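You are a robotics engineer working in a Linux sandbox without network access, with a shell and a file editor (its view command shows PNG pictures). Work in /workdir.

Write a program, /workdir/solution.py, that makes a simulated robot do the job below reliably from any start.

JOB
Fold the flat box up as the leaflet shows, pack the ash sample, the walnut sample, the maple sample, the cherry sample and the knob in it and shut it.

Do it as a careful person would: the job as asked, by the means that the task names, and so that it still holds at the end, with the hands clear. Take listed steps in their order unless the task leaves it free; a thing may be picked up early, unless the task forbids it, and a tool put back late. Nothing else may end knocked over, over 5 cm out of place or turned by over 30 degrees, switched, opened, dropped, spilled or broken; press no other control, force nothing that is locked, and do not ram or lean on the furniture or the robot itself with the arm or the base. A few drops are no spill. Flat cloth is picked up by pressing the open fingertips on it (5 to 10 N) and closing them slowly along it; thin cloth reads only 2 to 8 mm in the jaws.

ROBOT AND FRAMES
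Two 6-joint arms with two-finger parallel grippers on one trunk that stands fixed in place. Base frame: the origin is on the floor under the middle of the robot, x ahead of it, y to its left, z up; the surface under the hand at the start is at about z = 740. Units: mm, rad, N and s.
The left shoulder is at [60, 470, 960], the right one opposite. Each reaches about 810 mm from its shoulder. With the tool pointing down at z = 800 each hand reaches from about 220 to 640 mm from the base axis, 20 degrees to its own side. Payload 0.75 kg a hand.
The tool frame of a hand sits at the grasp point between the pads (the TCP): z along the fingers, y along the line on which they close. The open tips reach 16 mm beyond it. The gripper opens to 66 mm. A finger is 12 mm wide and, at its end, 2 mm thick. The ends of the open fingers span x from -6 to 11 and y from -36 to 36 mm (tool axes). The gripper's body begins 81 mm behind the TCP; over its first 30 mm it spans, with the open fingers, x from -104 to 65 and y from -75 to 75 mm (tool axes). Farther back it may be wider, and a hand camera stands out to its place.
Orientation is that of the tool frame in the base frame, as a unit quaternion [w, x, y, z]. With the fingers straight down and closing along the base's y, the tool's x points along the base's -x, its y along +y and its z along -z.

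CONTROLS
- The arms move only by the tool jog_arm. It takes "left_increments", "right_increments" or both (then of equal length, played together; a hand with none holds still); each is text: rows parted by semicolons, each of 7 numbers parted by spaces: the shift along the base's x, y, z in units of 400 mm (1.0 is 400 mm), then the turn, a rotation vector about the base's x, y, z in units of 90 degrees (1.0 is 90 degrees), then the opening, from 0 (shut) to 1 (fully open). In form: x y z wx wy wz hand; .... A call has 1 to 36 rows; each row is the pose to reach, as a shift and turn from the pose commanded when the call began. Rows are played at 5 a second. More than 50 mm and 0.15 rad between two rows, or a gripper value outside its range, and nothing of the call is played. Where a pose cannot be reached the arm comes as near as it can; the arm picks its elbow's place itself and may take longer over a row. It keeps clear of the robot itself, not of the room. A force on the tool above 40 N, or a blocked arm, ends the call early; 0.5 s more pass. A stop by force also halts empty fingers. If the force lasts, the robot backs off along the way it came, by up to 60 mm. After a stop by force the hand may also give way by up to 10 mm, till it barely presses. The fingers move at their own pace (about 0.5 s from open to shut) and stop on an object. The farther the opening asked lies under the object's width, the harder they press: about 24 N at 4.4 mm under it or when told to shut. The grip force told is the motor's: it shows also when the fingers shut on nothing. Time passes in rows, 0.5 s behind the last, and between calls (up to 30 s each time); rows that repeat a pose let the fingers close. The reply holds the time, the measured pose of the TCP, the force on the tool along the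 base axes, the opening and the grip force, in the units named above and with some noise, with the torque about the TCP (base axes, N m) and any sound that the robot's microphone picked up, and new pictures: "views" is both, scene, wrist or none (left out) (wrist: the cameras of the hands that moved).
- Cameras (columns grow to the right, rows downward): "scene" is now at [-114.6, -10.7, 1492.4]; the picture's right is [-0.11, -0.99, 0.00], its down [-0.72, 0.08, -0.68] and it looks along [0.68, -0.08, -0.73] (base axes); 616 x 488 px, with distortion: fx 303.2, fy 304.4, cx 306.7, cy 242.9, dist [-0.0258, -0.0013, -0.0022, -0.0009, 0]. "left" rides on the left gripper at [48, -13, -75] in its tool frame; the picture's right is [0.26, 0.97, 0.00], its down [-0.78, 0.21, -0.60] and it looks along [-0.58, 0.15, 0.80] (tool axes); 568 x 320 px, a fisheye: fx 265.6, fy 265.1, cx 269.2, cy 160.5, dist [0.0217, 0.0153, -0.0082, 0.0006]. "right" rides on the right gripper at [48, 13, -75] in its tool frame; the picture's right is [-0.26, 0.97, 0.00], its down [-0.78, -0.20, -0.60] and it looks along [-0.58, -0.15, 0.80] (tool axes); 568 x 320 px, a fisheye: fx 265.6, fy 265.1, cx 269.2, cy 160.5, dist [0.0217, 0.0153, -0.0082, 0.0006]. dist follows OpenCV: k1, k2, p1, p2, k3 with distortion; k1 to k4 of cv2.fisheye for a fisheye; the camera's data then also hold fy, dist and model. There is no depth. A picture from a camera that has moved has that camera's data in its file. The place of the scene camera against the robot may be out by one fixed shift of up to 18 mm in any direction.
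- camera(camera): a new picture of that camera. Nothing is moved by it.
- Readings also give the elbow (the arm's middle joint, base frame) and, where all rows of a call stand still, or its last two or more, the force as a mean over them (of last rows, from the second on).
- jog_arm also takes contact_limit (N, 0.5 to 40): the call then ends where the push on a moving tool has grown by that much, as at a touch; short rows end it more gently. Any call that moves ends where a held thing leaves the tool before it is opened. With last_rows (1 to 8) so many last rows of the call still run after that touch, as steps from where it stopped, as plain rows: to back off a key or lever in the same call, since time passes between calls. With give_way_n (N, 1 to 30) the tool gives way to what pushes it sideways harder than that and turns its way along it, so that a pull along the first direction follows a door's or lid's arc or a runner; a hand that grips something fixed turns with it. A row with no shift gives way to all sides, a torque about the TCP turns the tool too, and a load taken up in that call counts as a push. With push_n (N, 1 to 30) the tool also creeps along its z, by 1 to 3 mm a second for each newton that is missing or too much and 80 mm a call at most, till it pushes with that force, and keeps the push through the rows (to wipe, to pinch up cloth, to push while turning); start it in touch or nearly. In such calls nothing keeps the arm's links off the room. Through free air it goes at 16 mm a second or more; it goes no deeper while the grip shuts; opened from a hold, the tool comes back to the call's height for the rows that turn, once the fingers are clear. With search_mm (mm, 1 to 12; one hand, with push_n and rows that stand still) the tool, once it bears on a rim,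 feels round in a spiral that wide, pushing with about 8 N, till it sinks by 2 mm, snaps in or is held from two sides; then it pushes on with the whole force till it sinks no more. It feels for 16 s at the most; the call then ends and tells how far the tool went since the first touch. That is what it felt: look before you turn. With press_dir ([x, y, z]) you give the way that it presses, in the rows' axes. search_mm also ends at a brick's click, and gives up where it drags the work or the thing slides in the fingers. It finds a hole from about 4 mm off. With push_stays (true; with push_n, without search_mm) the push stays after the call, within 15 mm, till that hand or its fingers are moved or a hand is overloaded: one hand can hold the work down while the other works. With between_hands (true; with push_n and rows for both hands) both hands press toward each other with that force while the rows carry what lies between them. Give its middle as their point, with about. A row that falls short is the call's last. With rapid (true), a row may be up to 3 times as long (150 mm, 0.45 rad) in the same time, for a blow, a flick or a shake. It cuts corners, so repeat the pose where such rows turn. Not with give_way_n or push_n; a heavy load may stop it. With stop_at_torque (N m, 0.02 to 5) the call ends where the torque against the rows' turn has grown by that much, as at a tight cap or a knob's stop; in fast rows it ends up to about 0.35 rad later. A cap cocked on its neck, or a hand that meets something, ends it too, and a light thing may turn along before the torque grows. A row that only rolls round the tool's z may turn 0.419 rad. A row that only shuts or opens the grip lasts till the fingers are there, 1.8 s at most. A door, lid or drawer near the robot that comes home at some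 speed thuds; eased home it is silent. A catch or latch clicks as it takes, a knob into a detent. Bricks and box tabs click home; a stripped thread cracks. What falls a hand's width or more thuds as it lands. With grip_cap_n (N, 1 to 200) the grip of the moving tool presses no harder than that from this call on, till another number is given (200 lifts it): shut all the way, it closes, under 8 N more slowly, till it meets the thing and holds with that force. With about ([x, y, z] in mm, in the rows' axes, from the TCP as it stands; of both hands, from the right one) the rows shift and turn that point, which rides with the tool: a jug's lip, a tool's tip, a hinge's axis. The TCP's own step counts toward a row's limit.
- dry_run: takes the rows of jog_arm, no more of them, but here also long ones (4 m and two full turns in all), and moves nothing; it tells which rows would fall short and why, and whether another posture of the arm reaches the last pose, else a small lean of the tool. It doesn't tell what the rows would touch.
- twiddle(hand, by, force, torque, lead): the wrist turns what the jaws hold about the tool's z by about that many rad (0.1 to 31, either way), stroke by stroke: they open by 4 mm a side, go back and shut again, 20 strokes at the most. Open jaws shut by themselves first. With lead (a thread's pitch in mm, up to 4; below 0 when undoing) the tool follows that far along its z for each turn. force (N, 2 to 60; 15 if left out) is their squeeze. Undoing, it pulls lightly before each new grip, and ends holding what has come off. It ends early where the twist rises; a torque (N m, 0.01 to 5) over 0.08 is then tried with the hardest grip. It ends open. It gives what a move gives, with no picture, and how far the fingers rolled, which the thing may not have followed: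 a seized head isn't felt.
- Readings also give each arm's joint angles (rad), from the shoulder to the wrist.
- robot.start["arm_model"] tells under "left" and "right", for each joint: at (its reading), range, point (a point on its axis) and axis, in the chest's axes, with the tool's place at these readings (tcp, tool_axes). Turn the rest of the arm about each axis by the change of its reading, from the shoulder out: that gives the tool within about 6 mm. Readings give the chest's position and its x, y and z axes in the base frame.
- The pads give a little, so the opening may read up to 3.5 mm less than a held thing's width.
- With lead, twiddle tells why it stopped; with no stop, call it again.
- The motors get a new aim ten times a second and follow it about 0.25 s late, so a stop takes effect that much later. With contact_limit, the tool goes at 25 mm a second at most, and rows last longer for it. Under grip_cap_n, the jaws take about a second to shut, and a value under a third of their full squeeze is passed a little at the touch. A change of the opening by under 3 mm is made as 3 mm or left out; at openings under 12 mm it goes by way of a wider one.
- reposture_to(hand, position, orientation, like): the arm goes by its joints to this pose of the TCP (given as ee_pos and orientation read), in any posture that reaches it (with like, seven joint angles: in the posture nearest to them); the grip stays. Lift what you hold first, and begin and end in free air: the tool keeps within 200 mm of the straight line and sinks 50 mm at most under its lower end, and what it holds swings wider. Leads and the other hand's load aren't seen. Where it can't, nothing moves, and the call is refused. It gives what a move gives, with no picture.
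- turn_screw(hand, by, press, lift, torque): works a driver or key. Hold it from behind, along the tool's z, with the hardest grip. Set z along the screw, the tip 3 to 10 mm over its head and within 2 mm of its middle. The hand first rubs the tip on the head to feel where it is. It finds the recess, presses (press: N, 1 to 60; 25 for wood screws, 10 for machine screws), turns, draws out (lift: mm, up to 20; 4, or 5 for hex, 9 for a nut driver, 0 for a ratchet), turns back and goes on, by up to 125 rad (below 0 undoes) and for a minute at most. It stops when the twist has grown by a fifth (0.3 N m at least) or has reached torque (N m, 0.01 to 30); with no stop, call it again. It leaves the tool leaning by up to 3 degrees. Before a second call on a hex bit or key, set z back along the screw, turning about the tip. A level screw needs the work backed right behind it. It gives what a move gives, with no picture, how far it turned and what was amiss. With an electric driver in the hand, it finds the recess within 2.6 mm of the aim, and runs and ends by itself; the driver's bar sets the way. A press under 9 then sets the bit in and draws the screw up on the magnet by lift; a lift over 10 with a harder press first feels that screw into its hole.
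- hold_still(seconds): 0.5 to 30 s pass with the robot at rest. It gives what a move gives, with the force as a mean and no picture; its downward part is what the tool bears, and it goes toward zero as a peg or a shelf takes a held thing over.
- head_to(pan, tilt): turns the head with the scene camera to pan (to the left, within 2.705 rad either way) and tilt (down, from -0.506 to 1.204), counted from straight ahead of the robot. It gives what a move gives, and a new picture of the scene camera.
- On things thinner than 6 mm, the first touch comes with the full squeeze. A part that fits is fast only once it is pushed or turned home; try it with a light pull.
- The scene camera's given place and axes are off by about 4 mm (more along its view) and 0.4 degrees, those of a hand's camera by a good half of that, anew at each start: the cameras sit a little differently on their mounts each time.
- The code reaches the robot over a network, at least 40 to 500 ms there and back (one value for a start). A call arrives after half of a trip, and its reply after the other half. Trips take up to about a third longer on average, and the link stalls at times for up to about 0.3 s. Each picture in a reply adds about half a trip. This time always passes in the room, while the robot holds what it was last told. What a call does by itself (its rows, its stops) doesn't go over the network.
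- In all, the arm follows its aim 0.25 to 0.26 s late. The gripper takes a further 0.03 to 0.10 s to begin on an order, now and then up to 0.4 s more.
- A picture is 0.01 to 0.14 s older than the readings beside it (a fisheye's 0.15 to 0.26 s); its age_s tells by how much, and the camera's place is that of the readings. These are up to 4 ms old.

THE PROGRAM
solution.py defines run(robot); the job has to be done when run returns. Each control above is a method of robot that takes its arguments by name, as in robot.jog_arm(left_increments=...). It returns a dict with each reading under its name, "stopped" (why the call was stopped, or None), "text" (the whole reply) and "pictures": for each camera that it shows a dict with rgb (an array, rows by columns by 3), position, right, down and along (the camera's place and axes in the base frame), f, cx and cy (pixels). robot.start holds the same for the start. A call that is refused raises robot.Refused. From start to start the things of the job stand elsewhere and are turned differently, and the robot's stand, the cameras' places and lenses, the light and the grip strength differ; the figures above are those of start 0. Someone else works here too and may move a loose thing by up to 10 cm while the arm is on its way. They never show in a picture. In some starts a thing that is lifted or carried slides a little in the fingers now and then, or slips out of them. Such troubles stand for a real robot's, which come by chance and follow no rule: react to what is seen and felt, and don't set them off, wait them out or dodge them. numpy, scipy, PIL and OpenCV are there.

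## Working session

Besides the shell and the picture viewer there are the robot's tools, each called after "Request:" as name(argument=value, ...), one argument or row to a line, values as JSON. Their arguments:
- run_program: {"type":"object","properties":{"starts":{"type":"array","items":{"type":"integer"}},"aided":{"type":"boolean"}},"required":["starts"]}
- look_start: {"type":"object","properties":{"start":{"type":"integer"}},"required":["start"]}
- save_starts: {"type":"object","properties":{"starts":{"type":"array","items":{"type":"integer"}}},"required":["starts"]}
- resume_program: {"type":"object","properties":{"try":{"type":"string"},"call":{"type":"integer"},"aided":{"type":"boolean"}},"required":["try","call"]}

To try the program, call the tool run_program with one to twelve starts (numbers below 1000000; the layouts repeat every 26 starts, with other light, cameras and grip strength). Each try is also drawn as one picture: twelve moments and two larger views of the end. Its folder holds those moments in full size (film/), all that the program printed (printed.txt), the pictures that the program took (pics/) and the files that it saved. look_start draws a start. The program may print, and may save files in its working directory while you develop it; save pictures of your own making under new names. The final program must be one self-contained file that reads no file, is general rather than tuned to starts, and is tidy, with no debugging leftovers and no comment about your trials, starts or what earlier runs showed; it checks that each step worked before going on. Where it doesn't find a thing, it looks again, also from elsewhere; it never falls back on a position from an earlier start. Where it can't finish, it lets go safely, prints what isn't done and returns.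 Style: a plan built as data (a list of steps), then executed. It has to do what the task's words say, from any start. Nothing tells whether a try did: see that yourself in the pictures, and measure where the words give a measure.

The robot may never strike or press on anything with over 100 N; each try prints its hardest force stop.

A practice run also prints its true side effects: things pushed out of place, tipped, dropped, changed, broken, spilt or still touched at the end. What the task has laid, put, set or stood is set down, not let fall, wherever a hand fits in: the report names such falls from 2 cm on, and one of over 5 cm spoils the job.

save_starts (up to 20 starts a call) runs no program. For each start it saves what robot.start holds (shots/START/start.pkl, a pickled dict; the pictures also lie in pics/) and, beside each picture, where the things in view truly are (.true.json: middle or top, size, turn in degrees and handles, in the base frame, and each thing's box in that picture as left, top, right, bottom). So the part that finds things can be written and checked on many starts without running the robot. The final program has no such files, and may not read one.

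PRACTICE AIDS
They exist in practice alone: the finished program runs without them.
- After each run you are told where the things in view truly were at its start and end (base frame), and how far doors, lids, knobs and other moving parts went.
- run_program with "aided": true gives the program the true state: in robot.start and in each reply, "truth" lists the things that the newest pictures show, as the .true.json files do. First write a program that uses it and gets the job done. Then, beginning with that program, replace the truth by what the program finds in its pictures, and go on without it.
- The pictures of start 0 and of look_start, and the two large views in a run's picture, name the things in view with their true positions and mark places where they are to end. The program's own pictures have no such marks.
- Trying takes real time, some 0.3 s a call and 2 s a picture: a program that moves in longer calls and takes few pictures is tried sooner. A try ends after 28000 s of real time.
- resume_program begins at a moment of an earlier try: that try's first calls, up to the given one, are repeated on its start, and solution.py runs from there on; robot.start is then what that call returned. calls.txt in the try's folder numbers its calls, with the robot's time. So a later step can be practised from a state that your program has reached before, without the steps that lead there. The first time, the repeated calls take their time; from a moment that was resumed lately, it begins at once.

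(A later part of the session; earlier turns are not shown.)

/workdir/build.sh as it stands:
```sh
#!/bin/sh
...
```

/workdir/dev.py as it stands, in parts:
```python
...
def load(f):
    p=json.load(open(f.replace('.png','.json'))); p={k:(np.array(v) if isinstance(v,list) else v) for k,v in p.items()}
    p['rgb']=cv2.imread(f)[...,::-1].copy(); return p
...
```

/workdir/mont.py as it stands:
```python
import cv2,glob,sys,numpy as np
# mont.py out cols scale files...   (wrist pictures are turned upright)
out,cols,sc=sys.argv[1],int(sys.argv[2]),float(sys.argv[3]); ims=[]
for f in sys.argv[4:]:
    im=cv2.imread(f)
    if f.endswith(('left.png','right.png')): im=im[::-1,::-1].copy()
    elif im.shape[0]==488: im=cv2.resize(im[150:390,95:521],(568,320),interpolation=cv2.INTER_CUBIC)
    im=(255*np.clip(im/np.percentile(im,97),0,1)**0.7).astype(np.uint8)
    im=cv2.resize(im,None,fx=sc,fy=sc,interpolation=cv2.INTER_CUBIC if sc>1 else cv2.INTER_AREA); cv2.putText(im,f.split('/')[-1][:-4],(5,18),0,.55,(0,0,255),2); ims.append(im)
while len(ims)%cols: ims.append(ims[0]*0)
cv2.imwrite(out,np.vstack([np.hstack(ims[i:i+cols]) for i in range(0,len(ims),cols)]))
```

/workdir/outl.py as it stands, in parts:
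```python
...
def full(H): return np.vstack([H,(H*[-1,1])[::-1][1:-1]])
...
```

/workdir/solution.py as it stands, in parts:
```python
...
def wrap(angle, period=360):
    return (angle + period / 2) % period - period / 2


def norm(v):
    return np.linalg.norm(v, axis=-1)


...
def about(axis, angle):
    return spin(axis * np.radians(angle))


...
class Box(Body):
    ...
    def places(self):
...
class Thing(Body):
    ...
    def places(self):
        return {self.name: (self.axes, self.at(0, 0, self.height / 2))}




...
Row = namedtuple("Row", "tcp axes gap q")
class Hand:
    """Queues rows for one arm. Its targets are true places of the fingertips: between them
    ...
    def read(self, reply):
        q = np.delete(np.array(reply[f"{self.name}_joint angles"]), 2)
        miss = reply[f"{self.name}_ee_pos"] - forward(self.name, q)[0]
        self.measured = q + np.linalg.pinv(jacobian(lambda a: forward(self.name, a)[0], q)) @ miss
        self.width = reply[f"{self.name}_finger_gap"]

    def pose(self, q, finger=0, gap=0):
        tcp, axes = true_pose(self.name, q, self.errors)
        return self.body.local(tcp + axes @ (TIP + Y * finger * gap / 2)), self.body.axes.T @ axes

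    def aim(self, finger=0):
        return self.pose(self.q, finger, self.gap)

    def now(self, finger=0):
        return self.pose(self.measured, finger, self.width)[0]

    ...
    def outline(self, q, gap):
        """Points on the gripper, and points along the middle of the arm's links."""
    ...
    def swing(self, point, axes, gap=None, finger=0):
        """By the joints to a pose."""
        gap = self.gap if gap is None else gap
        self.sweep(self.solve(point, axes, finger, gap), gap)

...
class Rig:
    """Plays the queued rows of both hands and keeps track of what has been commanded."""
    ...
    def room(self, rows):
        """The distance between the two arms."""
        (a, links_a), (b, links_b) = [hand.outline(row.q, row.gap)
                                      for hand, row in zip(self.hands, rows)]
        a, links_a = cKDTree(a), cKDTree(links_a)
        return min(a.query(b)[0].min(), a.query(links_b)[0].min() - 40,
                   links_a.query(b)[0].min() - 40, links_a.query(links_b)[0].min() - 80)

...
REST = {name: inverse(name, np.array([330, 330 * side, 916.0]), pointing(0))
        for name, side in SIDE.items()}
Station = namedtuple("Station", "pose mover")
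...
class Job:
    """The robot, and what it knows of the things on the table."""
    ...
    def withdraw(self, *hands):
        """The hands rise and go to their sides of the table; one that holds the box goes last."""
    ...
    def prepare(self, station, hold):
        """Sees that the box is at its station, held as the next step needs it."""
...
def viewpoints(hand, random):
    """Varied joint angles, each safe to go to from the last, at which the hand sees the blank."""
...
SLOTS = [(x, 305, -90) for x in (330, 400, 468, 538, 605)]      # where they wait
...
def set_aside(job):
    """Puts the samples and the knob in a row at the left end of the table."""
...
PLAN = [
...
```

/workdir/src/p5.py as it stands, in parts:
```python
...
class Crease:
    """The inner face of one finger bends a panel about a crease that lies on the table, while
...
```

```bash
    return on_lid(back, lid, distance, -1.5) - axes[:, 0] * 5 * np.clip(
        3 * axes[:, 0] @ raised(-Y, back + lid + 90), -1, 1)


def lift_lid(job):
    """Pulls the lid up by its flap, so that the back crease keeps it clear of the table."""
    hand = job.right

    def on_flap(back):
        flap = raised(-Y, back + np.interp(back, [0, 30], [85, 72]))
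        return (on_lid(back, 0, 172.8) + 22 * (flap - X), frame(X - flap, np.cross(flap, X)))

    point, axes = on_flap(0)
    job.hover(hand, point - axes[:, 2] * 60, axes, 40, height=0)
    hand.line(point, axes)
    hand.line(gap=0, rows=3)
    job.play(2)
    for back in range(3, 64, 3):
        hand.line(*on_flap(back), force=2 * raised(-Y, back) + raised(-Y, back + 90), step=12)
    job.play()
    for back in range(63, 29, -4):
        hand.line(*on_flap(back), force=NO_FORCE, step=15)
    hand.line(gap=50, rows=3)
    hand.by(-hand.aim()[1][:, 2] * 60, step=15)
    job.play()
    job.box.angles.update({"back wall": 16.0, "lid": 1.0, "flap": 73.0})
    job.look(hand, bent=["back wall"])
    job.expect("back wall", 11)


def push_lid_up(job):
    """The fingers go under the lid's end and push till the back wall is upright. They slide
    outward as they go, since pushing toward the box would buckle the lid's crease."""
    hand, axes = job.right, leaning(X, -Y, 57)
    rest = job.box.angles["back wall"] + 0.77 * job.box.angles["lid"]

    def under(back, overlap):
        return on_lid(back, 0, 173.7, -1.5) - overlap * raised(-Y, max(back, 45.5)) - axes[:, 0] * 5

    start = np.maximum(under(rest - 8, 28), [-np.inf, -np.inf, 36])
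    job.hover(hand, start - Y * 70, axes, 50, height=90)
    hand.line(start - Y * 60, axes, step=25)
    job.play(settle=True)
    hand.line(start, step=10)
    path = [(under(back, np.interp(back, [rest, 99], [28, 14])), back)
            for back in np.arange(99, max(rest, 22) - 3, -3)[::-1]]
    for point, back in path:
        hand.line(point, force=raised(-Y, back), step=12)
    job.play()
    return path


def raise_back_wall(job):
    hand = job.right
    for point, back in push_lid_up(job)[::-2]:
        hand.line(point, force=NO_FORCE, step=20)
    hand.by(-Y * 60, step=20)
    job.play()
    job.box.angles.update({"back wall": 32.0, "lid": 1.0})
    job.look(bent=["back wall"])
    job.expect("back wall", 22)


def shut_lid(job):
    """The right hand swings the lid down, and the left one tucks its flap in on the way."""
    left, right = job.left, job.right

    def lower(lid, down=0, step=8):
        axes = leaning(X, -Y, np.interp(lid, [20, 70], [57, 45]))
        right.line(behind_lid(axes, 90, lid, 100 + lid / 20), axes, step=step,
                   force=raised(-Y, 90 + lid) - Z * down)

    def before_flap(lid, flap):
        return on_lid(90, lid, 173.2) + 27 * raised(-Y, 90 + lid + flap) - 4.5 * raised(-Y, 180 + lid + flap)

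    push_lid_up(job)
    for lid in (8, *range(12, 37, 3), *range(39, 56, 2)):
        lower(lid, step=10)
    job.play()
    job.ease(left)
    job.hold = None
    left.line(np.array([0, 112, 80.0]))
    job.play(settle=True)
    for lid in range(57, 73, 2):
        lower(lid)
    job.play()
    for flap in (70, 80, 90, 100, 108):
        left.line(before_flap(71, flap), force=-3 * Y * (flap > 75), step=4)
    job.play(2)
    for lid in range(72, 81):
        lower(lid, 2, 20)
        left.line(before_flap(lid, 108) + Z * (lid - 71) * 0.4, step=20)
    job.play(2)
    left.line(np.array([0, 110, 75.0]), force=NO_FORCE)
    job.play()
    for lid in range(81, 90):
        lower(lid, 2, 20)
    job.play(2)
    right.by(Z * 40 - Y * 30, force=NO_FORCE)
    job.play()
    job.withdraw()
    job.box.angles.update({"back wall": 89.0, "lid": 90.0, "flap": 90.0})
    job.look(bent=["lid"])
    job.expect("lid", 84)


# ---------------------------------------------------------------- the plan

ATTEMPTS = 4

# Where the box has to be for both arms to reach its parts, and how it gets there.
FOR_NEAR_SIDE = Station((435, -55, 0), drag)
FOR_FAR_SIDE = Station((378, -72, -4), tow_by_side)
FOR_FRONT = Station((412, 42, 0), tow_by_side)
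FOR_LID = Station((420, 122, 0), tow_by_front)

# How one hand presses the box on the table while the other works.
BASE_FAR = Hold("left", (45, 20, 3), 38, 1, 66, 20)
BASE_NEAR = Hold("left", (-35, 20, 3), 35, 1, 40, 20)
BASE_BACK = Hold("right", (0, -35, 3), 40, 1, 0, 20)
BASE_MIDDLE = Hold("left", (0, 10, 3), 18, 1, 66, 12)
LID_NEAR = Hold("left", (-30, -200, 3), 40, -1, 40, 20)
LID_FAR = Hold("left", (35, -200, 3), 40, -1, 20, 20)
LID_MIDDLE = Hold("left", (0, -190, 3), 40, -1, 40, 20)
FRONT_WALL = Hold("left", (0, 88, 54), 50, 1, 60, 8)

Step = namedtuple("Step", "title station hold action details", defaults=[{}])

PLAN = [
    Step("calibrate the arms", None, None, calibrate),
    Step("clear a place to fold", None, None, set_aside),
    Step("fold the near side", FOR_NEAR_SIDE, BASE_FAR, fold_panel,
         dict(panel="near side", place=5, most=158, least=72, roll=-1, lean=(0, 35))),
    Step("fold the near back ear", FOR_NEAR_SIDE, BASE_FAR, fold_ear,
         dict(hand="right", panel="near back ear", roll=-1)),
    Step("fold the far side", FOR_FAR_SIDE, BASE_NEAR, fold_panel,
         dict(panel="far side", place=5, most=158, least=72, roll=1, lean=(12, 35))),
    Step("fold the far back ear", FOR_FAR_SIDE, BASE_NEAR, fold_ear,
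         dict(hand="right", panel="far back ear", roll=1)),
    Step("fold the far front ear", FOR_FRONT, BASE_BACK, fold_ear,
         dict(hand="left", panel="far front ear", roll=1)),
    Step("fold the near front ear", FOR_FRONT, BASE_BACK, fold_ear,
         dict(hand="left", panel="near front ear", roll=-1)),
    Step("raise the front wall", FOR_FRONT, BASE_BACK, raise_front_wall),
    Step("roll the inner wall over the ears", FOR_FRONT, BASE_BACK, roll_inner_wall),
    Step("lock the tabs", FOR_FRONT, BASE_BACK, lock_tabs),
    Step("fold the far wing", FOR_LID, LID_NEAR, fold_panel,
         dict(panel="far wing", place=-215, most=171, least=80, roll=1, lean=(12, 30))),
    Step("fold the near wing", FOR_LID, LID_FAR, fold_panel,
         dict(panel="near wing", place=-215, most=171, least=80, roll=-1, lean=(0, 30))),
    Step("fold the flap", FOR_LID, LID_MIDDLE, fold_panel,
         dict(panel="flap", place=0, most=160, least=70, roll=-1, toe=(-3, -30))),
    Step("lift the lid", FOR_LID, BASE_MIDDLE, lift_lid),
    Step("raise the back wall", FOR_LID, BASE_MIDDLE, raise_back_wall),
    Step("pack the ash sample", FOR_LID, None, pack, dict(name="ash sample", place=(-41, -41, -90))),
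    Step("pack the walnut sample", FOR_LID, None, pack, dict(name="walnut sample", place=(-41, 36, -90))),
    Step("pack the maple sample", FOR_LID, None, pack, dict(name="maple sample", place=(17, -41, -90))),
    Step("pack the cherry sample", FOR_LID, None, pack, dict(name="cherry sample", place=(17, 36, -90))),
    Step("pack the knob", FOR_LID, None, pack, dict(name="knob", place=(63, 0, 0))),
    Step("shut the lid", FOR_LID, FRONT_WALL, shut_lid),
]


def carry_out(job, step):
    """Tries a step a few times; returns whether it worked."""
    for _ in range(ATTEMPTS):
        try:
            job.prepare(step.station, step.hold)
            step.action(job, **step.details)
            return True
        except (Setback, job.robot.Refused) as trouble:
            print(f"{step.title}: {trouble}")
            try:
                job.recover()
            except (Setback, job.robot.Refused) as trouble:
                print(f"backing out: {trouble}")
    return False


def run(robot):
    job = Job(robot)
    for number, step in enumerate(PLAN):
        if not carry_out(job, step):
            print("Not done:", "; ".join(left.title for left in PLAN[number:]))
            return
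    print("The box is folded, packed and shut.")
EOF
python3 - <<'EOF'
p=open('/workdir/src/p2.py').read()
p=p.replace("        self.clicks = 0\n","        self.calls = self.clicks = 0\n").replace("    def take(self, reply):\n","    def take(self, reply):\n        self.calls += 1\n")
open('/workdir/src/p2.py','w').write(p)
EOF
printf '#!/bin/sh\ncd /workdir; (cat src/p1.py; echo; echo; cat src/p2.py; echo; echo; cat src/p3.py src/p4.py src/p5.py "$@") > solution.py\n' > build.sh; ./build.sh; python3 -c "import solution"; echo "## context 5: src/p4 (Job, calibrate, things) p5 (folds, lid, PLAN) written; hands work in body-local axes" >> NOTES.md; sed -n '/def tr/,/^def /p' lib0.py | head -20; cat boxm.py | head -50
```

```text
def tr(r,names=None):
    out={}
    for t in r.get('truth',[]):
        n=t['name'].replace('flat box ','')
        if 'now' in t: out[n]=t['now']
        elif n=='flat box': out['box']=(t['centre'],t['yaw'],t['tilt'])
    return out
def settle(b,tol=1.0,n=4,gain=1.0,**tg):
def _both(half): return half+[(-u,v) for u,v in half[::-1]]
def _panels():
    P={'base':(None,None,None,_both([(91.5,91.5),(91.5,-91.5)])),
       'fw':('base',(0,91.5),(0,1),_both([(90,142.5),(90,91.5)])),
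       'top':('fw',(0,142.5),(0,1),_both([(89,150),(89,142.5)])),
       'in':('top',(0,150),(0,1),_both([(33,198.5),(33,201.5),(67,201.5),(67,198.5),(86.1,198.5),(88.5,150)])),
       'bw':('base',(0,-91.5),(0,-1),_both([(90,-91.5),(90,-142.8)])),
       'lid':('bw',(0,-142.8),(0,-1),_both([(87,-142.8),(87,-316)])),
       'flap':('lid',(0,-316),(0,-1),_both([(81.5,-316),(70,-357.8)]))}
    for n,s in (('N',-1),('F',1)):
        P[n+'s']=('base',(91.5*s,0),(s,0),[(91.5*s,88.3),(142.5*s,88.3),(142.5*s,-88.3),(91.5*s,-88.3)])
        for e,t in (('fe',1),('be',-1)): P[n+e]=(n+'s',(118*s,88.3*t),(0,t),[(u*s,v*t) for u,v in [(95.5,88.3),(95.5,147.8),(130.4,147.8),(140.5,127.5),(140.5,88.3)]])
        P[n+'w']=('lid',(87*s,-230),(s,0),[(u*s,v) for u,v in [(87,-147.2),(104.4,-157.3),(116.6,-172.1),(129.3,-196.2),(129.3,-292.2),(87,-314.5)]])
    return P
PANELS=_panels()
def placements(o,yaw,ang):
    """each panel's map from flat coordinates (u, v, height over mid-card) to the base frame"""
    T={}
    for n,(par,h,d,_) in PANELS.items():
        if par is None: T[n]=(Rz(rad(yaw)),np.array([o[0],o[1],o[2]+1.5])); continue
        R,t=T[par]; Q=spin(np.cross([*d,0],Z)*rad(ang.get(n,0))); h=np.array([*h,0.]); T[n]=(R@Q,t+R@(h-Q@h))
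    return T
def to_card(P,T,n):
    R,t=T[n]; L=(P-t)@R; poly=np.array(PANELS[n][3],float); a=poly; d=np.roll(poly,-1,0)-a; e=L[:,None,:2]-a
    k=np.clip((e*d).sum(2)/(d*d).sum(1),0,1); side=np.linalg.norm(e-k[...,None]*d,axis=2).min(1)
    cr=((a[:,1]>L[:,1:2])!=(a[:,1]+d[:,1]>L[:,1:2]))&(e[...,0]<d[:,0]*e[...,1]/np.where(d[:,1]==0,1e-9,d[:,1]))
    return np.hypot(np.where(cr.sum(1)%2,0,side),np.maximum(np.abs(L[:,2])-1.5,0))
```

```bash
cd /workdir && cat > mock.py <<'EOF'
import solution as S, pickle, json, glob, sys, numpy as np
from solution import *
np.set_printoptions(precision=1,suppress=True,linewidth=200)
class Refused(Exception): pass
class Bot:
    Refused=Refused
    def __init__(s,n): s.start=pickle.load(open(f'shots/{n}/start.pkl','rb')); s.T={t['name']:t for t in json.load(open(glob.glob(f'shots/{n}/pics/*scene.true.json')[0]))['things']}
def inside(body,P):
    d=np.full(len(P),1e9); who=None
    for name,(axes,shift) in body.places().items():
        pr=body.prisms[name]; e=(((P-shift)@axes)@pr.normals.T-pr.offsets).max(1)
        if e.min()<d.min(): who=name
        d=np.minimum(d,e)
    return d.min(),who
LOG={}
def note(k,v,info=''):
    if v<LOG.get(k,(1e9,))[0]: LOG[k]=(round(float(v),2),info)
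osweep=Hand.sweep
def sweep(self,q,gap):
    n=len(self.rows); osweep(self,q,gap)
    for r in self.rows[n:]:
        P=self.outline(r.q,r.gap)[0]; note('swing-box',*inside(JOB.box,P)); note('swing-z',P[:,2].min()-740)
        for t in JOB.things.values():
            if t.seen: note('swing-thing',*inside(t,P))
Hand.sweep=sweep
def play(self,hold=1,settle=False,loaded=False,**o):
    qs=[h.rows or [Row(*h.command,h.gap,h.q)] for h in self.hands]; n=max(map(len,qs)); self.calls+=1; self.time=getattr(self,'time',0)+(n+hold)*.2+.8
    for k in {*range(0,n,3),n-1}:
        rows=[q[min(k,len(q)-1)] for q in qs]; note('room',self.room(rows))
        for h,r in zip(self.hands,rows):
            if h.rows:
                P=h.outline(r.q,r.gap)[0]; P=P[P[:,1]<170]; note('-x',-P[:,0].max() if len(P) else 0); note('elbow',r.q[2]); note('wrist',r.q[4]); note('-lift',-r.q[1])
    for h in self.hands: h.rows=[]; h.measured=h.q; h.width=max(h.gap,10)
Rig.play=play
Job.look=lambda s,*a,**k:None
S.holds=lambda h,t:True
def sight(job,thing,point,axes,gap): job.left.swing(point+Z*70+axes[:,0]*25,axes,gap); job.play()
S.sight=sight
S.find_things=lambda job:job.withdraw()
def make(n):
    global JOB
    b=Bot(n); JOB=job=Job(b); t=b.T['flat box']; job.box.pose[:]=*t['centre'][:2],wrap(t['yaw']+180)
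    for k,th in job.things.items():
        if k in b.T: th.pose[:]=*b.T[k]['centre'][:2],b.T[k]['yaw']+90
        else: th.pose[:]=*SLOTS[-1],; print('missing',k)
        th.seen=True
    for h in job.rig.hands: h.q=h.measured=REST[h.name]
    job.rig.clicks=0
    return job
def show(tag): print(tag,' '.join(f'{k}={v[0]}{"("+v[1]+")" if v[1] else ""}' for k,v in LOG.items())); LOG.clear()
if __name__=='__main__':
  if sys.argv[1]=='start':
    om,op=S.move,S.pull_closer
    def move(job,th,axes,*a): print(f'   {th.name[:5]} {th.pose[:2].round()} t{np.degrees(np.arccos(-axes[2,2])):.0f}',end=''); om(job,th,axes,*a)
    def pull(job,th): print(f'   PULL {th.name[:5]} {th.pose.round()}',end=''); op(job,th)
    S.move,S.pull_closer=move,pull
    for n in range(26):
        job=make(n)
        try:
            for h in job.rig.hands:
                c=0
                for _,q in zip(range(10),viewpoints(h,np.random.default_rng(0))): h.q=q; c+=1
                h.q=REST[h.name]
                if c<10: print('few viewpoints',c)
            set_aside(job); print(); show(n); job.prepare(PLAN[2].station,None); show('   drag')
        except Setback as e: print(n,'SETBACK',e)
  else:
    off=np.array([float(v) for v in sys.argv[2:5]]); job=make(21); set_aside(job); LOG.clear()
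    for st in PLAN[2:]:
        try:
            if st.action is lock_tabs: job.rig.clicks=2
            job.prepare(Station(tuple(st.station.pose+off),st.station.mover),st.hold); st.action(job,**st.details)
        except Setback as e: print('SETBACK',e); job.hold=None; [setattr(h,'rows',[]) for h in job.rig.hands]
        show(f'{st.title[:22]:22} {job.rig.time:.0f}')
EOF
python3 mock.py start; python3 mock.py fold 0 0 0
```

```text
   cherr [423. 172.] t0   ash s [352.  46.] t0   knob [562. 181.] t0   walnu [488.  50.] t5   PULL maple [623.  78.  -3.]   maple [520. 190.] t0
0 swing-box=71.39(inner wall) swing-z=73.0 swing-thing=55.0(knob) room=232.33 -x=-668.27 elbow=0.72 wrist=0.36 -lift=-1.11
   drag swing-box=70.0(base) swing-z=73.0 swing-thing=375.93(ash sample) room=357.31 -x=-527.74 elbow=1.57 wrist=0.71 -lift=-0.68
   cherr [393. 185.] t0   ash s [346.  66.] t0   walnu [445.  63.] t0   knob [558. 172.] t0   maple [600.  85.] t25
1 swing-box=74.0(inner wall) swing-z=64.32 swing-thing=46.32(maple sample) room=244.92 -x=-663.77 elbow=0.73 wrist=0.54 -lift=-1.13
   drag swing-box=70.0(base) swing-z=73.0 swing-thing=375.93(ash sample) room=357.31 -x=-510.0 elbow=1.57 wrist=0.53 -lift=-0.68
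   cherr [403. 141.] t0   ash s [310.  25.] t0   walnu [407.  33.] t0   knob [543. 102.] t5   PULL maple [550.  11.  12.]   maple [520. 190.] t0
2 swing-box=72.32(inner wall) swing-z=75.32 swing-thing=52.39(knob) room=208.21 -x=-636.32 elbow=0.63 wrist=0.54 -lift=-1.14
   drag swing-box=70.0(base) swing-z=73.0 swing-thing=375.93(ash sample) room=357.31 -x=-520.62 elbow=1.57 wrist=0.69 -lift=-0.68
   cherr [439. 189.] t0   ash s [341.  65.] t0   walnu [474.  66.] t0   knob [536. 127.] t0   maple [572.  39.] t25
3 swing-box=61.32(inner wall) swing-z=64.32 swing-thing=46.32(maple sample) room=239.53 -x=-638.77 elbow=0.64 wrist=0.54 -lift=-1.13
   drag swing-box=70.0(base) swing-z=73.0 swing-thing=375.93(ash sample) room=357.31 -x=-510.0 elbow=1.57 wrist=0.58 -lift=-0.68
   cherr [352. 131.] t0   ash s [303.  40.] t0   knob [544. 158.] t0   walnu [502.  39.] t15   PULL maple [534. -44.  13.]   maple [520. 190.] t0
4 swing-box=66.24(front wall) swing-z=69.24 swing-thing=51.24(maple sample) room=210.48 -x=-648.68 elbow=0.75 wrist=0.45 -lift=-1.11
   drag swing-box=70.0(base) swing-z=73.0 swing-thing=375.93(ash sample) room=357.31 -x=-510.0 elbow=1.57 wrist=0.61 -lift=-0.68
   cherr [414. 144.] t0   ash s [309.   2.] t0   walnu [409.  50.] t0   knob [558. 159.] t0   maple [551.  -8.] t30
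5 swing-box=59.0(inner wall) swing-z=62.0 swing-thing=44.0(maple sample) room=174.25 -x=-663.16 elbow=0.64 wrist=0.54 -lift=-1.14
   drag swing-box=70.0(base) swing-z=73.0 swing-thing=375.93(ash sample) room=357.31 -x=-510.0 elbow=1.57 wrist=0.47 -lift=-0.68
   cherr [360. 154.] t0   ash s [326.  55.] t0   knob [524. 143.] t0   walnu [449.  28.] t0   PULL maple [595.  63.  33.]   maple [520. 190.] t0
6 swing-box=74.0(inner wall) swing-z=75.32 swing-thing=55.0(knob) room=214.76 -x=-649.76 elbow=0.63 wrist=0.54 -lift=-1.15
   drag swing-box=70.0(base) swing-z=73.0 swing-thing=375.93(ash sample) room=357.31 -x=-527.04 elbow=1.57 wrist=0.7 -lift=-0.68
   cherr [380. 211.] t0   ash s [307. 120.] t0   walnu [440. 120.] t0   knob [553. 140.] t5   maple [543.  63.] t15
7 swing-box=66.24(far front ear) swing-z=69.24 swing-thing=51.24(maple sample) room=291.1 -x=-648.34 elbow=0.75 wrist=0.54 -lift=-1.1
   drag swing-box=70.0(base) swing-z=73.0 swing-thing=375.93(ash sample) room=357.31 -x=-524.84 elbow=1.57 wrist=0.75 -lift=-0.68
   cherr [416. 185.] t0   ash s [301.  11.] t0   walnu [440.  32.] t0   knob [579. 131.] t10   maple [582.  37.] t30
8 swing-box=74.0(wall top) swing-z=62.0 swing-thing=44.0(maple sample) room=189.51 -x=-665.26 elbow=0.71 wrist=0.54 -lift=-1.11
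   drag swing-box=70.0(base) swing-z=73.0 swing-thing=375.93(ash sample) room=357.31 -x=-510.0 elbow=1.57 wrist=0.63 -lift=-0.68
   walnu [398.  72.] t0   knob [545. 160.] t0   ash s [323. -44.] t0   cherr [496.  56.] t5   maple [594.  54.] t30
9 swing-box=69.7(far tab) swing-z=62.0 swing-thing=44.0(maple sample) room=140.41 -x=-649.82 elbow=0.69 wrist=0.54 -lift=-1.12
   drag swing-box=70.0(base) swing-z=73.0 swing-thing=375.93(ash sample) room=357.31 -x=-569.0 elbow=1.57 wrist=0.79 -lift=-0.68
   cherr [338. 142.] t0   ash s [361.  59.] t0   knob [513. 137.] t0   walnu [455.  60.] t0   maple [547.  54.] t25
10 swing-box=61.32(front wall) swing-z=64.32 swing-thing=46.32(maple sample) room=243.9 -x=-629.62 elbow=0.8 wrist=0.54 -lift=-1.1
   drag swing-box=70.0(base) swing-z=73.0 swing-thing=375.93(ash sample) room=357.31 -x=-558.06 elbow=1.57 wrist=0.8 -lift=-0.68
   cherr [357. 139.] t0   ash s [344.  25.] t0   walnu [473.  40.] t5   knob [569. 122.] t10   PULL maple [582.  18. -23.]   maple [520. 190.] t0
11 swing-box=71.39(front wall) swing-z=73.0 swing-thing=49.79(knob) room=197.33 -x=-654.76 elbow=0.63 wrist=0.35 -lift=-1.15
   drag swing-box=70.0(base) swing-z=73.0 swing-thing=375.93(ash sample) room=357.31 -x=-516.09 elbow=1.57 wrist=0.69 -lift=-0.68
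   ash s [332.  71.] t0   cherr [443. 161.] t0   walnu [492.  65.] t5   knob [601. 134.] t15   PULL maple [575. -30.   0.]   maple [520. 190.] t0
12 swing-box=63.79(front wall) swing-z=66.79 swing-thing=47.24(knob) room=253.72 -x=-677.66 elbow=0.73 wrist=0.22 -lift=-1.1
   drag swing-box=70.0(base) swing-z=73.0 swing-thing=375.93(ash sample) room=357.31 -x=-527.28 elbow=1.57 wrist=0.7 -lift=-0.68
   cherr [389. 181.] t0   walnu [407.  69.] t0   ash s [346. -19.] t0   knob [485.  59.] t0   PULL maple [581.  42.  37.]   maple [520. 190.] t0
13 swing-box=72.32(near tab) swing-z=75.32 swing-thing=55.0(knob) room=167.81 -x=-637.05 elbow=0.54 wrist=0.54 -lift=-1.14
   drag swing-box=70.0(base) swing-z=73.0 swing-thing=375.93(ash sample) room=357.31 -x=-510.0 elbow=1.57 wrist=0.58 -lift=-0.68
   ash s [380.  96.] t0   cherr [457. 169.] t0   walnu [485.  74.] t0   knob [580. 175.] t5   PULL maple [638.  95.  -8.]   maple [520. 190.] t0
14 swing-box=74.0(near side) swing-z=73.0 swing-thing=52.39(knob) room=269.88 -x=-681.96 elbow=0.73 wrist=0.31 -lift=-1.12
   drag swing-box=70.0(base) swing-z=73.0 swing-thing=375.93(ash sample) room=357.31 -x=-510.0 elbow=1.57 wrist=0.58 -lift=-0.68
   ash s [305.  69.] t0   cherr [440. 164.] t0   knob [541. 160.] t0   walnu [470.  56.] t0   PULL maple [572.  -7.   2.]   maple [520. 190.] t0
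15 swing-box=67.79(front wall) swing-z=70.79 swing-thing=52.79(maple sample) room=251.42 -x=-645.69 elbow=0.72 wrist=0.4 -lift=-1.11
   drag swing-box=70.0(base) swing-z=73.0 swing-thing=375.93(ash sample) room=357.31 -x=-573.63 elbow=1.57 wrist=0.81 -lift=-0.68
   ash s [326. 105.] t0   cherr [420. 154.] t0   walnu [449.  56.] t0   knob [573. 163.] t5   maple [565.  71.] t30
16 swing-box=68.34(far tab) swing-z=62.0 swing-thing=44.0(maple sample) room=252.33 -x=-669.74 elbow=0.75 wrist=0.45 -lift=-1.14
   drag swing-box=70.0(base) swing-z=73.0 swing-thing=375.93(ash sample) room=357.31 -x=-510.0 elbow=1.57 wrist=0.53 -lift=-0.68
   ash s [325.  96.] t0   cherr [439. 155.] t0   walnu [454.  72.] t0   knob [561.  77.] t15   PULL maple [580. -14.  -2.]   maple [520. 190.] t0
17 swing-box=65.72(far side) swing-z=68.72 swing-thing=47.24(knob) room=260.87 -x=-635.6 elbow=0.73 wrist=0.3 -lift=-1.11
   drag swing-box=70.0(base) swing-z=73.0 swing-thing=375.93(ash sample) room=357.31 -x=-510.0 elbow=1.57 wrist=0.55 -lift=-0.68
   cherr [453. 178.] t0   ash s [361.  77.] t0   walnu [504.  67.] t5   knob [599. 180.] t10   PULL maple [622.  73.  11.]   maple [520. 190.] t0
18 swing-box=71.39(front wall) swing-z=73.0 swing-thing=49.79(knob) room=251.93 -x=-686.89 elbow=0.71 wrist=0.44 -lift=-1.12
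   drag swing-box=70.0(base) swing-z=73.0 swing-thing=375.93(ash sample) room=357.31 -x=-510.0 elbow=1.57 wrist=0.6 -lift=-0.68
   cherr [319.  51.] t0   ash s [307. -45.] t0   knob [576. 156.] t5   PULL walnu [453.  15.  28.]   walnu [520. 190.] t0   PULL maple [571.  35.  39.]   maple [520. 190.] t0
19 swing-box=72.32(inner wall) swing-z=75.32 swing-thing=52.39(knob) room=139.72 -x=-672.55 elbow=0.66 wrist=0.54 -lift=-1.12
   drag swing-box=70.0(base) swing-z=73.0 swing-thing=375.93(ash sample) room=357.31 -x=-636.68 elbow=1.34 wrist=0.85 -lift=-0.8
   cherr [418. 181.] t0   ash s [339.  47.] t0   walnu [509.  77.] t5   knob [570. 158.] t5   PULL maple [607.  37.  23.]   maple [520. 190.] t0
20 swing-box=71.39(inner wall) swing-z=70.79 swing-thing=52.39(knob) room=232.98 -x=-666.49 elbow=0.72 wrist=0.42 -lift=-1.11
   drag swing-box=70.0(base) swing-z=73.0 swing-thing=375.93(ash sample) room=357.31 -x=-510.0 elbow=1.57 wrist=0.46 -lift=-0.68
   cherr [415. 126.] t0   ash s [331.  35.] t0   walnu [426.  51.] t0   knob [515. 127.] t0   PULL maple [598.  55.  16.]   maple [520. 190.] t0
21 swing-box=70.0(inner wall) swing-z=73.0 swing-thing=55.0(knob) room=215.97 -x=-642.21 elbow=0.85 wrist=0.48 -lift=-1.07
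   drag swing-box=70.0(base) swing-z=73.0 swing-thing=375.93(ash sample) room=357.31 -x=-510.0 elbow=1.57 wrist=0.68 -lift=-0.68
   cherr [382. 179.] t0   ash s [349.  65.] t0   walnu [451.  62.] t0   knob [551. 164.] t0   maple [578.  46.] t25
22 swing-box=61.32(inner wall) swing-z=64.32 swing-thing=46.32(maple sample) room=244.54 -x=-656.19 elbow=0.73 wrist=0.54 -lift=-1.14
   drag swing-box=70.0(base) swing-z=73.0 swing-thing=375.93(ash sample) room=357.31 -x=-510.0 elbow=1.57 wrist=0.56 -lift=-0.68
   cherr [461. 177.] t0   ash s [406.  60.] t0   knob [568. 146.] t5   walnu [510.  64.] t5   PULL maple [611.  61.   3.]   maple [520. 190.] t0
23 swing-box=70.0(inner wall) swing-z=73.0 swing-thing=52.39(knob) room=234.26 -x=-663.98 elbow=0.63 wrist=0.42 -lift=-1.15
   drag swing-box=70.0(base) swing-z=73.0 swing-thing=375.93(ash sample) room=357.31 -x=-510.09 elbow=1.57 wrist=0.7 -lift=-0.68
   cherr [390. 139.] t0   ash s [342.  50.] t0   walnu [476.  36.] t5   maple [596.  90.] t25   knob [559.  10.] t30
24 swing-box=64.0(inner wall) swing-z=64.32 swing-thing=37.32(knob) room=227.74 -x=-644.45 elbow=0.65 wrist=0.54 -lift=-1.15
   drag swing-box=70.0(base) swing-z=73.0 swing-thing=375.93(ash sample) room=357.31 -x=-571.93 elbow=1.57 wrist=0.8 -lift=-0.68
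   ash s [324.  85.] t0   cherr [436. 165.] t0   walnu [437.  77.] t0   knob [512. 120.] t0   maple [585.  81.] t25
25 swing-box=61.32(inner wall) swing-z=64.32 swing-thing=46.32(maple sample) room=261.17 -x=-646.29 elbow=0.77 wrist=0.54 -lift=-1.12
   drag swing-box=70.0(base) swing-z=73.0 swing-thing=375.93(ash sample) room=357.31 -x=-510.0 elbow=1.57 wrist=0.67 -lift=-0.68
fold the near side     221 swing-box=41.9(near side) swing-z=44.9 swing-thing=109.06(ash sample) room=23.86 -x=-556.07 elbow=0.94 wrist=0.44 -lift=-1.08
fold the near back ear 245 swing-box=42.22(near side) swing-z=92.86 swing-thing=284.49(cherry sample) room=29.3 -x=-447.12 elbow=1.6 wrist=0.54 -lift=-0.55
fold the far side      325 swing-box=28.47(near side) swing-z=45.21 swing-thing=109.33(cherry sample) room=23.83 -x=-577.68 elbow=0.94 wrist=0.54 -lift=-1.08
fold the far back ear  350 swing-box=39.69(far side) swing-z=91.72 swing-thing=318.76(cherry sample) room=38.9 -x=-612.22 elbow=1.21 wrist=0.88 -lift=-0.81
fold the far front ear 407 swing-box=39.9(near back ear) swing-z=69.79 swing-thing=98.51(walnut sample) room=55.7 -x=-653.47 elbow=0.72 wrist=0.54 -lift=-1.04
fold the near front ea 430 swing-box=41.33(near side) swing-z=90.12 swing-thing=103.54(ash sample) room=51.32 -x=-556.36 elbow=1.25 wrist=0.53 -lift=-0.69
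raise the front wall   477 swing-box=19.75(near front ear) swing-z=44.9 swing-thing=26.9(ash sample) room=36.13 -x=-518.5 elbow=1.25 wrist=0.57 -lift=-0.85
roll the inner wall ov 505 swing-box=35.22(far tab) swing-z=123.49 swing-thing=104.85(knob) room=50.11 -x=-518.5 elbow=1.43 wrist=0.88 -lift=-0.75
lock the tabs          516 swing-box=21.66(wall top) swing-z=73.39 swing-thing=88.51(cherry sample) room=53.54 -x=-520.96 elbow=1.39 wrist=1.05 -lift=-0.67
fold the far wing      594 swing-box=39.42(near side) swing-z=45.21 swing-thing=95.46(ash sample) room=20.84 -x=-607.01 elbow=0.79 wrist=0.55 -lift=-1.09
fold the near wing     662 swing-box=31.06(far wing) swing-z=44.9 swing-thing=112.63(cherry sample) room=18.52 -x=-576.25 elbow=0.89 wrist=0.43 -lift=-1.12
fold the flap          729 swing-box=41.9(flap) swing-z=44.9 swing-thing=112.55(cherry sample) room=46.81 -x=-536.69 elbow=0.89 wrist=0.62 -lift=-1.12
lift the lid           766 swing-box=20.27(flap) swing-z=60.24 swing-thing=79.46(walnut sample) room=52.3 -x=-526.5 elbow=0.93 wrist=0.59 -lift=-1.0
raise the back wall    788 swing-box=6.2(flap) swing-z=70.16 swing-thing=332.12(cherry sample) room=24.62 -x=-495.0 elbow=1.34 wrist=0.74 -lift=-0.67
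pack the ash sample    820 swing-box=35.14(near wing) swing-z=77.0 swing-thing=59.0(ash sample) room=229.54 -x=-495.0 elbow=1.33 wrist=0.66 -lift=-0.79
pack the walnut sample 846 swing-box=50.77(near side) swing-z=77.0 swing-thing=50.0(knob) room=229.54 -x=-473.78 elbow=1.32 wrist=0.81 -lift=-0.64
pack the maple sample  872 swing-box=46.83(wall top) swing-z=77.0 swing-thing=50.0(knob) room=235.78 -x=-596.0 elbow=0.87 wrist=1.05 -lift=-1.03
pack the cherry sample 898 swing-box=51.28(far side) swing-z=77.0 swing-thing=59.0(cherry sample) room=235.77 -x=-512.63 elbow=1.05 wrist=0.55 -lift=-0.79
pack the knob          922 swing-box=48.03(wall top) swing-z=82.0 swing-thing=55.0(knob) room=311.22 -x=-604.91 elbow=1.01 wrist=1.0 -lift=-0.93
shut the lid           982 swing-box=-1.23(flap) swing-z=91.46 swing-thing=70.46(walnut sample) room=61.16 -x=-589.5 elbow=0.79 wrist=0.67 -lift=-1.1
```

```bash
cd /workdir && python3 - <<'EOF'
import json,glob
for n in range(26):
    T=json.load(open(glob.glob(f'shots/{n}/pics/*scene.true.json')[0]))['things']
    print(n,[(t['name'],t.get('centre'),t.get('size'),t.get('yaw'),t.get('tilt')) for t in T if not any(w in t['name'] for w in('flat box','sample','knob'))])
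EOF
python3 mont.py pics/m.png 3 0.62 shots/{12,14,18,19,4,9}/pics/*scene.png
```

```text
0 []
1 []
2 []
3 []
4 []
5 []
6 []
7 []
8 []
9 []
10 []
11 []
12 []
13 []
14 []
15 []
16 []
17 []
18 []
19 []
20 []
21 []
22 []
23 []
24 []
25 []
```

View /workdir/pics/m.png

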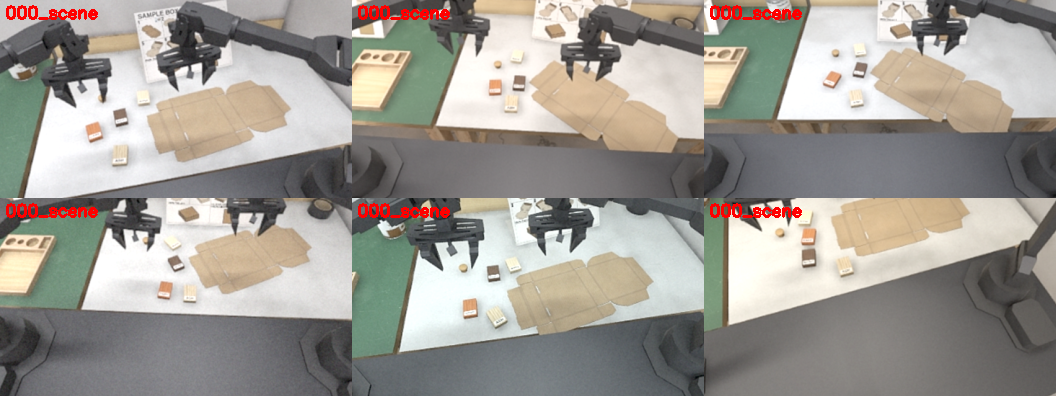

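```bash
cd /workdir && sed -i 's/job.hover(hand, start - Y \* 70, axes, 50, height=90)/job.hover(hand, start - Y * 100, axes, 50, height=50)/' src/p5.py && cat > src/dev.py <<'EOF'


# ---- DEV
import pickle, base64, traceback, time as _time
np.set_printoptions(precision=1, suppress=True, linewidth=220)
TN = {'right side':'near side','left side':'far side','right front ear':'near front ear','left front ear':'far front ear','right back ear':'near back ear','left back ear':'far back ear','right lid wing':'near wing','left lid wing':'far wing','lid flap':'flap'}
def _short(n): return ''.join(w[0] for w in n.split()) if ' ' in n else n
class Spy:
    def __init__(s, robot):
        s.r, s.Refused, s.start, s.n, s.t = robot, robot.Refused, robot.start, 0, robot.start.get('time', 0); s.A = {}; s.T = {}; s.told = {}; s.note(robot.start)
    def note(s, reply):
        s.t = reply.get('time', s.t); s.last = reply
        for t in reply.get('truth', []):
            s.T[t['name']] = t
            if 'now' in t and t['name'].startswith('flat box '): s.A[TN.get(t['name'][9:], t['name'][9:])] = t['now']
        if reply.get('stopped'): print('   STOP', s.n, reply['stopped'][:150])
        for l in reply['text'].splitlines():
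            if l.startswith('heard') or 'short' in l or 'reach' in l: print('   >>', s.n, l[:150])
    def __getattr__(s, name):
        def call(**kw):
            reply = getattr(s.r, name)(**kw); s.n += 1; s.note(reply); return reply
        return call
    def pose(s):
        t = s.T['flat box']; o = np.array(t['centre'][:2]); y = t['yaw'] + 180
        M = [((0, 0), o)]
        for k, piv, up in (('right side', (-91.5, 0), []), ('left side', (91.5, 0), []), ('front wall', (0, 91.5), []), ('back wall', (0, -91.5), []), ('lid', (0, -142.8), ['back wall']), ('lid flap', (0, -316), ['back wall', 'lid'])):
            if 'flat box ' + k in s.T and all(abs(s.A.get(n, 99)) < 3 for n in up): M.append((piv, np.array(s.T['flat box ' + k]['pivot'][:2])))
        R = about(Z, y); A = np.array([[1, 0, -(R @ [*p, 0])[1]] for p, _ in M] + [[0, 1, (R @ [*p, 0])[0]] for p, _ in M] + [[0, 0, 60]]); e = np.array([c - o - (R @ [*p, 0])[:2] for p, c in M])
        d = np.linalg.lstsq(A, np.r_[e[:, 0], e[:, 1], 0], rcond=None)[0]
        return np.array([*(o + d[:2]), wrap(y + np.degrees(d[2]))])
    def changes(s):
        c = {k: v for k, v in s.A.items() if abs(v - s.told.get(k, 0)) > 1.5}; s.told.update(c)
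        return ' '.join(f'{_short(k)}={v:.0f}' for k, v in c.items())
_look, _adjust, _sight, _put, _find, _lift, _bear = Job.look, adjust, sight, put, find_things, Crease.lift, Crease.bear_down
LASTFIT = [None]
def adjust(*a):
    LASTFIT[0] = r = _adjust(*a); return r
def _err(job):
    e = job.box.pose - job.robot.pose(); g = getattr(job, 'gauge', np.zeros(3))
    d = about(Z, g[2])[:2, :2] @ (job.box.pose[:2] - getattr(job, 'g0', job.box.pose)[:2]) - (job.box.pose[:2] - getattr(job, 'g0', job.box.pose)[:2])
    return e - g - [*d, 0]
def look(job, *hands, bent=()):
    spy = job.robot; before = job.box.pose.copy()
    try: _look(job, *hands, bent=bent)
    finally:
        if spy.T:
            off = ' '.join(f'{_short(k)} {v:.0f}/{spy.A[k]:.0f}' for k, v in job.box.angles.items() if k in spy.A and (k in bent or abs(v - spy.A[k]) > 5))
            if VERBOSE or bent or norm(_err(job)[:2]) > 2.5 or off: print(f'   look{spy.n} {"".join(h.name[0] for h in hands)} {job.box.pose} err{_err(job)} fit{LASTFIT[0][0]}/{LASTFIT[0][1]} {off}')
        elif bent: print(f'   look{spy.n} {job.box.pose} fit{LASTFIT[0][0]}/{LASTFIT[0][1]}', {_short(k): round(job.box.angles[k]) for k in bent})
Job.look = look
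def _terr(job, th):
    t = job.robot.T.get(th.name)
    if t: return np.array([*(th.pose[:2] - t['centre'][:2] - getattr(job, 'gauge', np.zeros(3))[:2]), 0 if th.round else wrap(th.pose[2] - t['yaw'] - 90, 180), t['centre'][2] - th.floor - th.height / 2, t['tilt']])
def sight(job, th, *a):
    b = _terr(job, th)
    try: _sight(job, th, *a)
    finally:
        if VERBOSE or b is None or np.abs(_terr(job, th)).max() > 3.5: print(f'   sight{job.robot.n} {th.name} {th.pose} before{b} after{_terr(job, th)} fit{LASTFIT[0][0]}/{LASTFIT[0][1]}')
def put(job, th, *a):
    w = job.left.width
    try: _put(job, th, *a)
    finally:
        if VERBOSE or not job.robot.T or np.abs(_terr(job, th)).max() > 3.5: print(f'   put{job.robot.n} {th.name} w{w} err{_terr(job, th)}')
def lift(c, enough):
    try: _lift(c, enough)
    finally: print(f'   lift{c.job.robot.n} squeeze {c.squeeze} rest {c.rest:.0f} hinge {c.hinge} {c.job.robot.changes()}')
Crease.lift = lift
def bear(c, most):
    a = _bear(c, most); print(f'   bent{c.job.robot.n} {a:.0f} torque {c.torque:.0f} F{c.hand.force} {c.job.robot.changes()}'); return a
Crease.bear_down = bear
_play = Rig.play
def play(rig, *a, **k):
    _play(rig, *a, **k)
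    if TRACE[0]:
        c = rig.robot.changes()
        print(f'      {rig.robot.n}', *[f'{h.name[0]}{h.now()} d{h.now() - h.aim()[0]} g{h.width:.0f}' for h in rig.hands if norm(h.q - REST[h.name]) > .01], c, rig.robot.T['flat box']['centre'] if rig.robot.T else '')
Rig.play = play
TRACE = [False]
def run(robot):
    spy = Spy(robot); job = Job(spy); first = 0
    if STATE:
        first, state, calls = pickle.loads(base64.b64decode(STATE))
        for o, d in zip([job.box, job.left, job.right, *job.things.values()], state['objects']): o.__dict__.update(d)
        job.scene_errors, job.gauge, job.g0, job.rig.clicks, job.rig.calls = state['misc']; spy.n = calls
        if first: job.station, job.hold = PLAN[first - 1].station, PLAN[first - 1].hold if state['held'] else None
    for number, step in list(enumerate(PLAN))[first:LAST + 1]:
        TRACE[0] = number in TRACED; c0 = _time.process_time()
        ok = carry_out(job, step)
        if number == 0 and spy.T:
            job.gauge, job.g0 = job.box.pose - spy.pose(), job.box.pose.copy(); print('   gauge', job.gauge, 'fit', LASTFIT[0][0].sum(), LASTFIT[0][1].sum())
        print(f'{"OK" if ok else "FAILED"} {number} {step.title} call {spy.n} t {spy.t} cpu {_time.process_time() - c0:.0f}', spy.changes())
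        if not ok: break
        objs = [{k: v for k, v in o.__dict__.items() if k not in ('prisms', 'body')} for o in [job.box, job.left, job.right, *job.things.values()]]
        pickle.dump((number + 1, dict(objects=objs, held=job.hold is not None, misc=(job.scene_errors, getattr(job, 'gauge', np.zeros(3)), getattr(job, 'g0', np.zeros(3)), job.rig.clicks, job.rig.calls)), spy.n), open(f'state{number}.pkl', 'wb'))
EOF
cat > mk.py <<'EOF'
import sys,glob,base64,subprocess,argparse,pickle
a=argparse.ArgumentParser(); a.add_argument('--last',type=int,default=99); a.add_argument('--trace',default=''); a.add_argument('--quiet',action='store_true'); a.add_argument('--attempts',type=int); a.add_argument('--resume',nargs=2); a.add_argument('--extra',default=''); a=a.parse_args()
subprocess.run(['./build.sh','src/dev.py']+a.extra.split()); st=None
if a.resume:
    d=open(f'runs/{a.resume[0]}/state{a.resume[1]}.pkl','rb').read(); st=base64.b64encode(d); print('resume',a.resume[0],'call',pickle.loads(d)[2])
open('solution.py','a').write(f'\nSTATE={st!r}\nLAST={a.last}\nTRACED=[{a.trace}]\nVERBOSE={not a.quiet}\n'+(f'ATTEMPTS={a.attempts}\n' if a.attempts else ''))
EOF
./build.sh; python3 mock.py fold 0 0 0 | grep -E "raise the back|shut"; python3 mk.py --last 3 --attempts 2
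```

```text
raise the back wall    788 swing-box=3.76(flap) swing-z=49.6 swing-thing=332.21(ash sample) room=24.62 -x=-495.0 elbow=1.34 wrist=0.74 -lift=-0.67
shut the lid           982 swing-box=-1.23(flap) swing-z=91.46 swing-thing=70.46(walnut sample) room=61.16 -x=-589.5 elbow=0.79 wrist=0.67 -lift=-1.1
```

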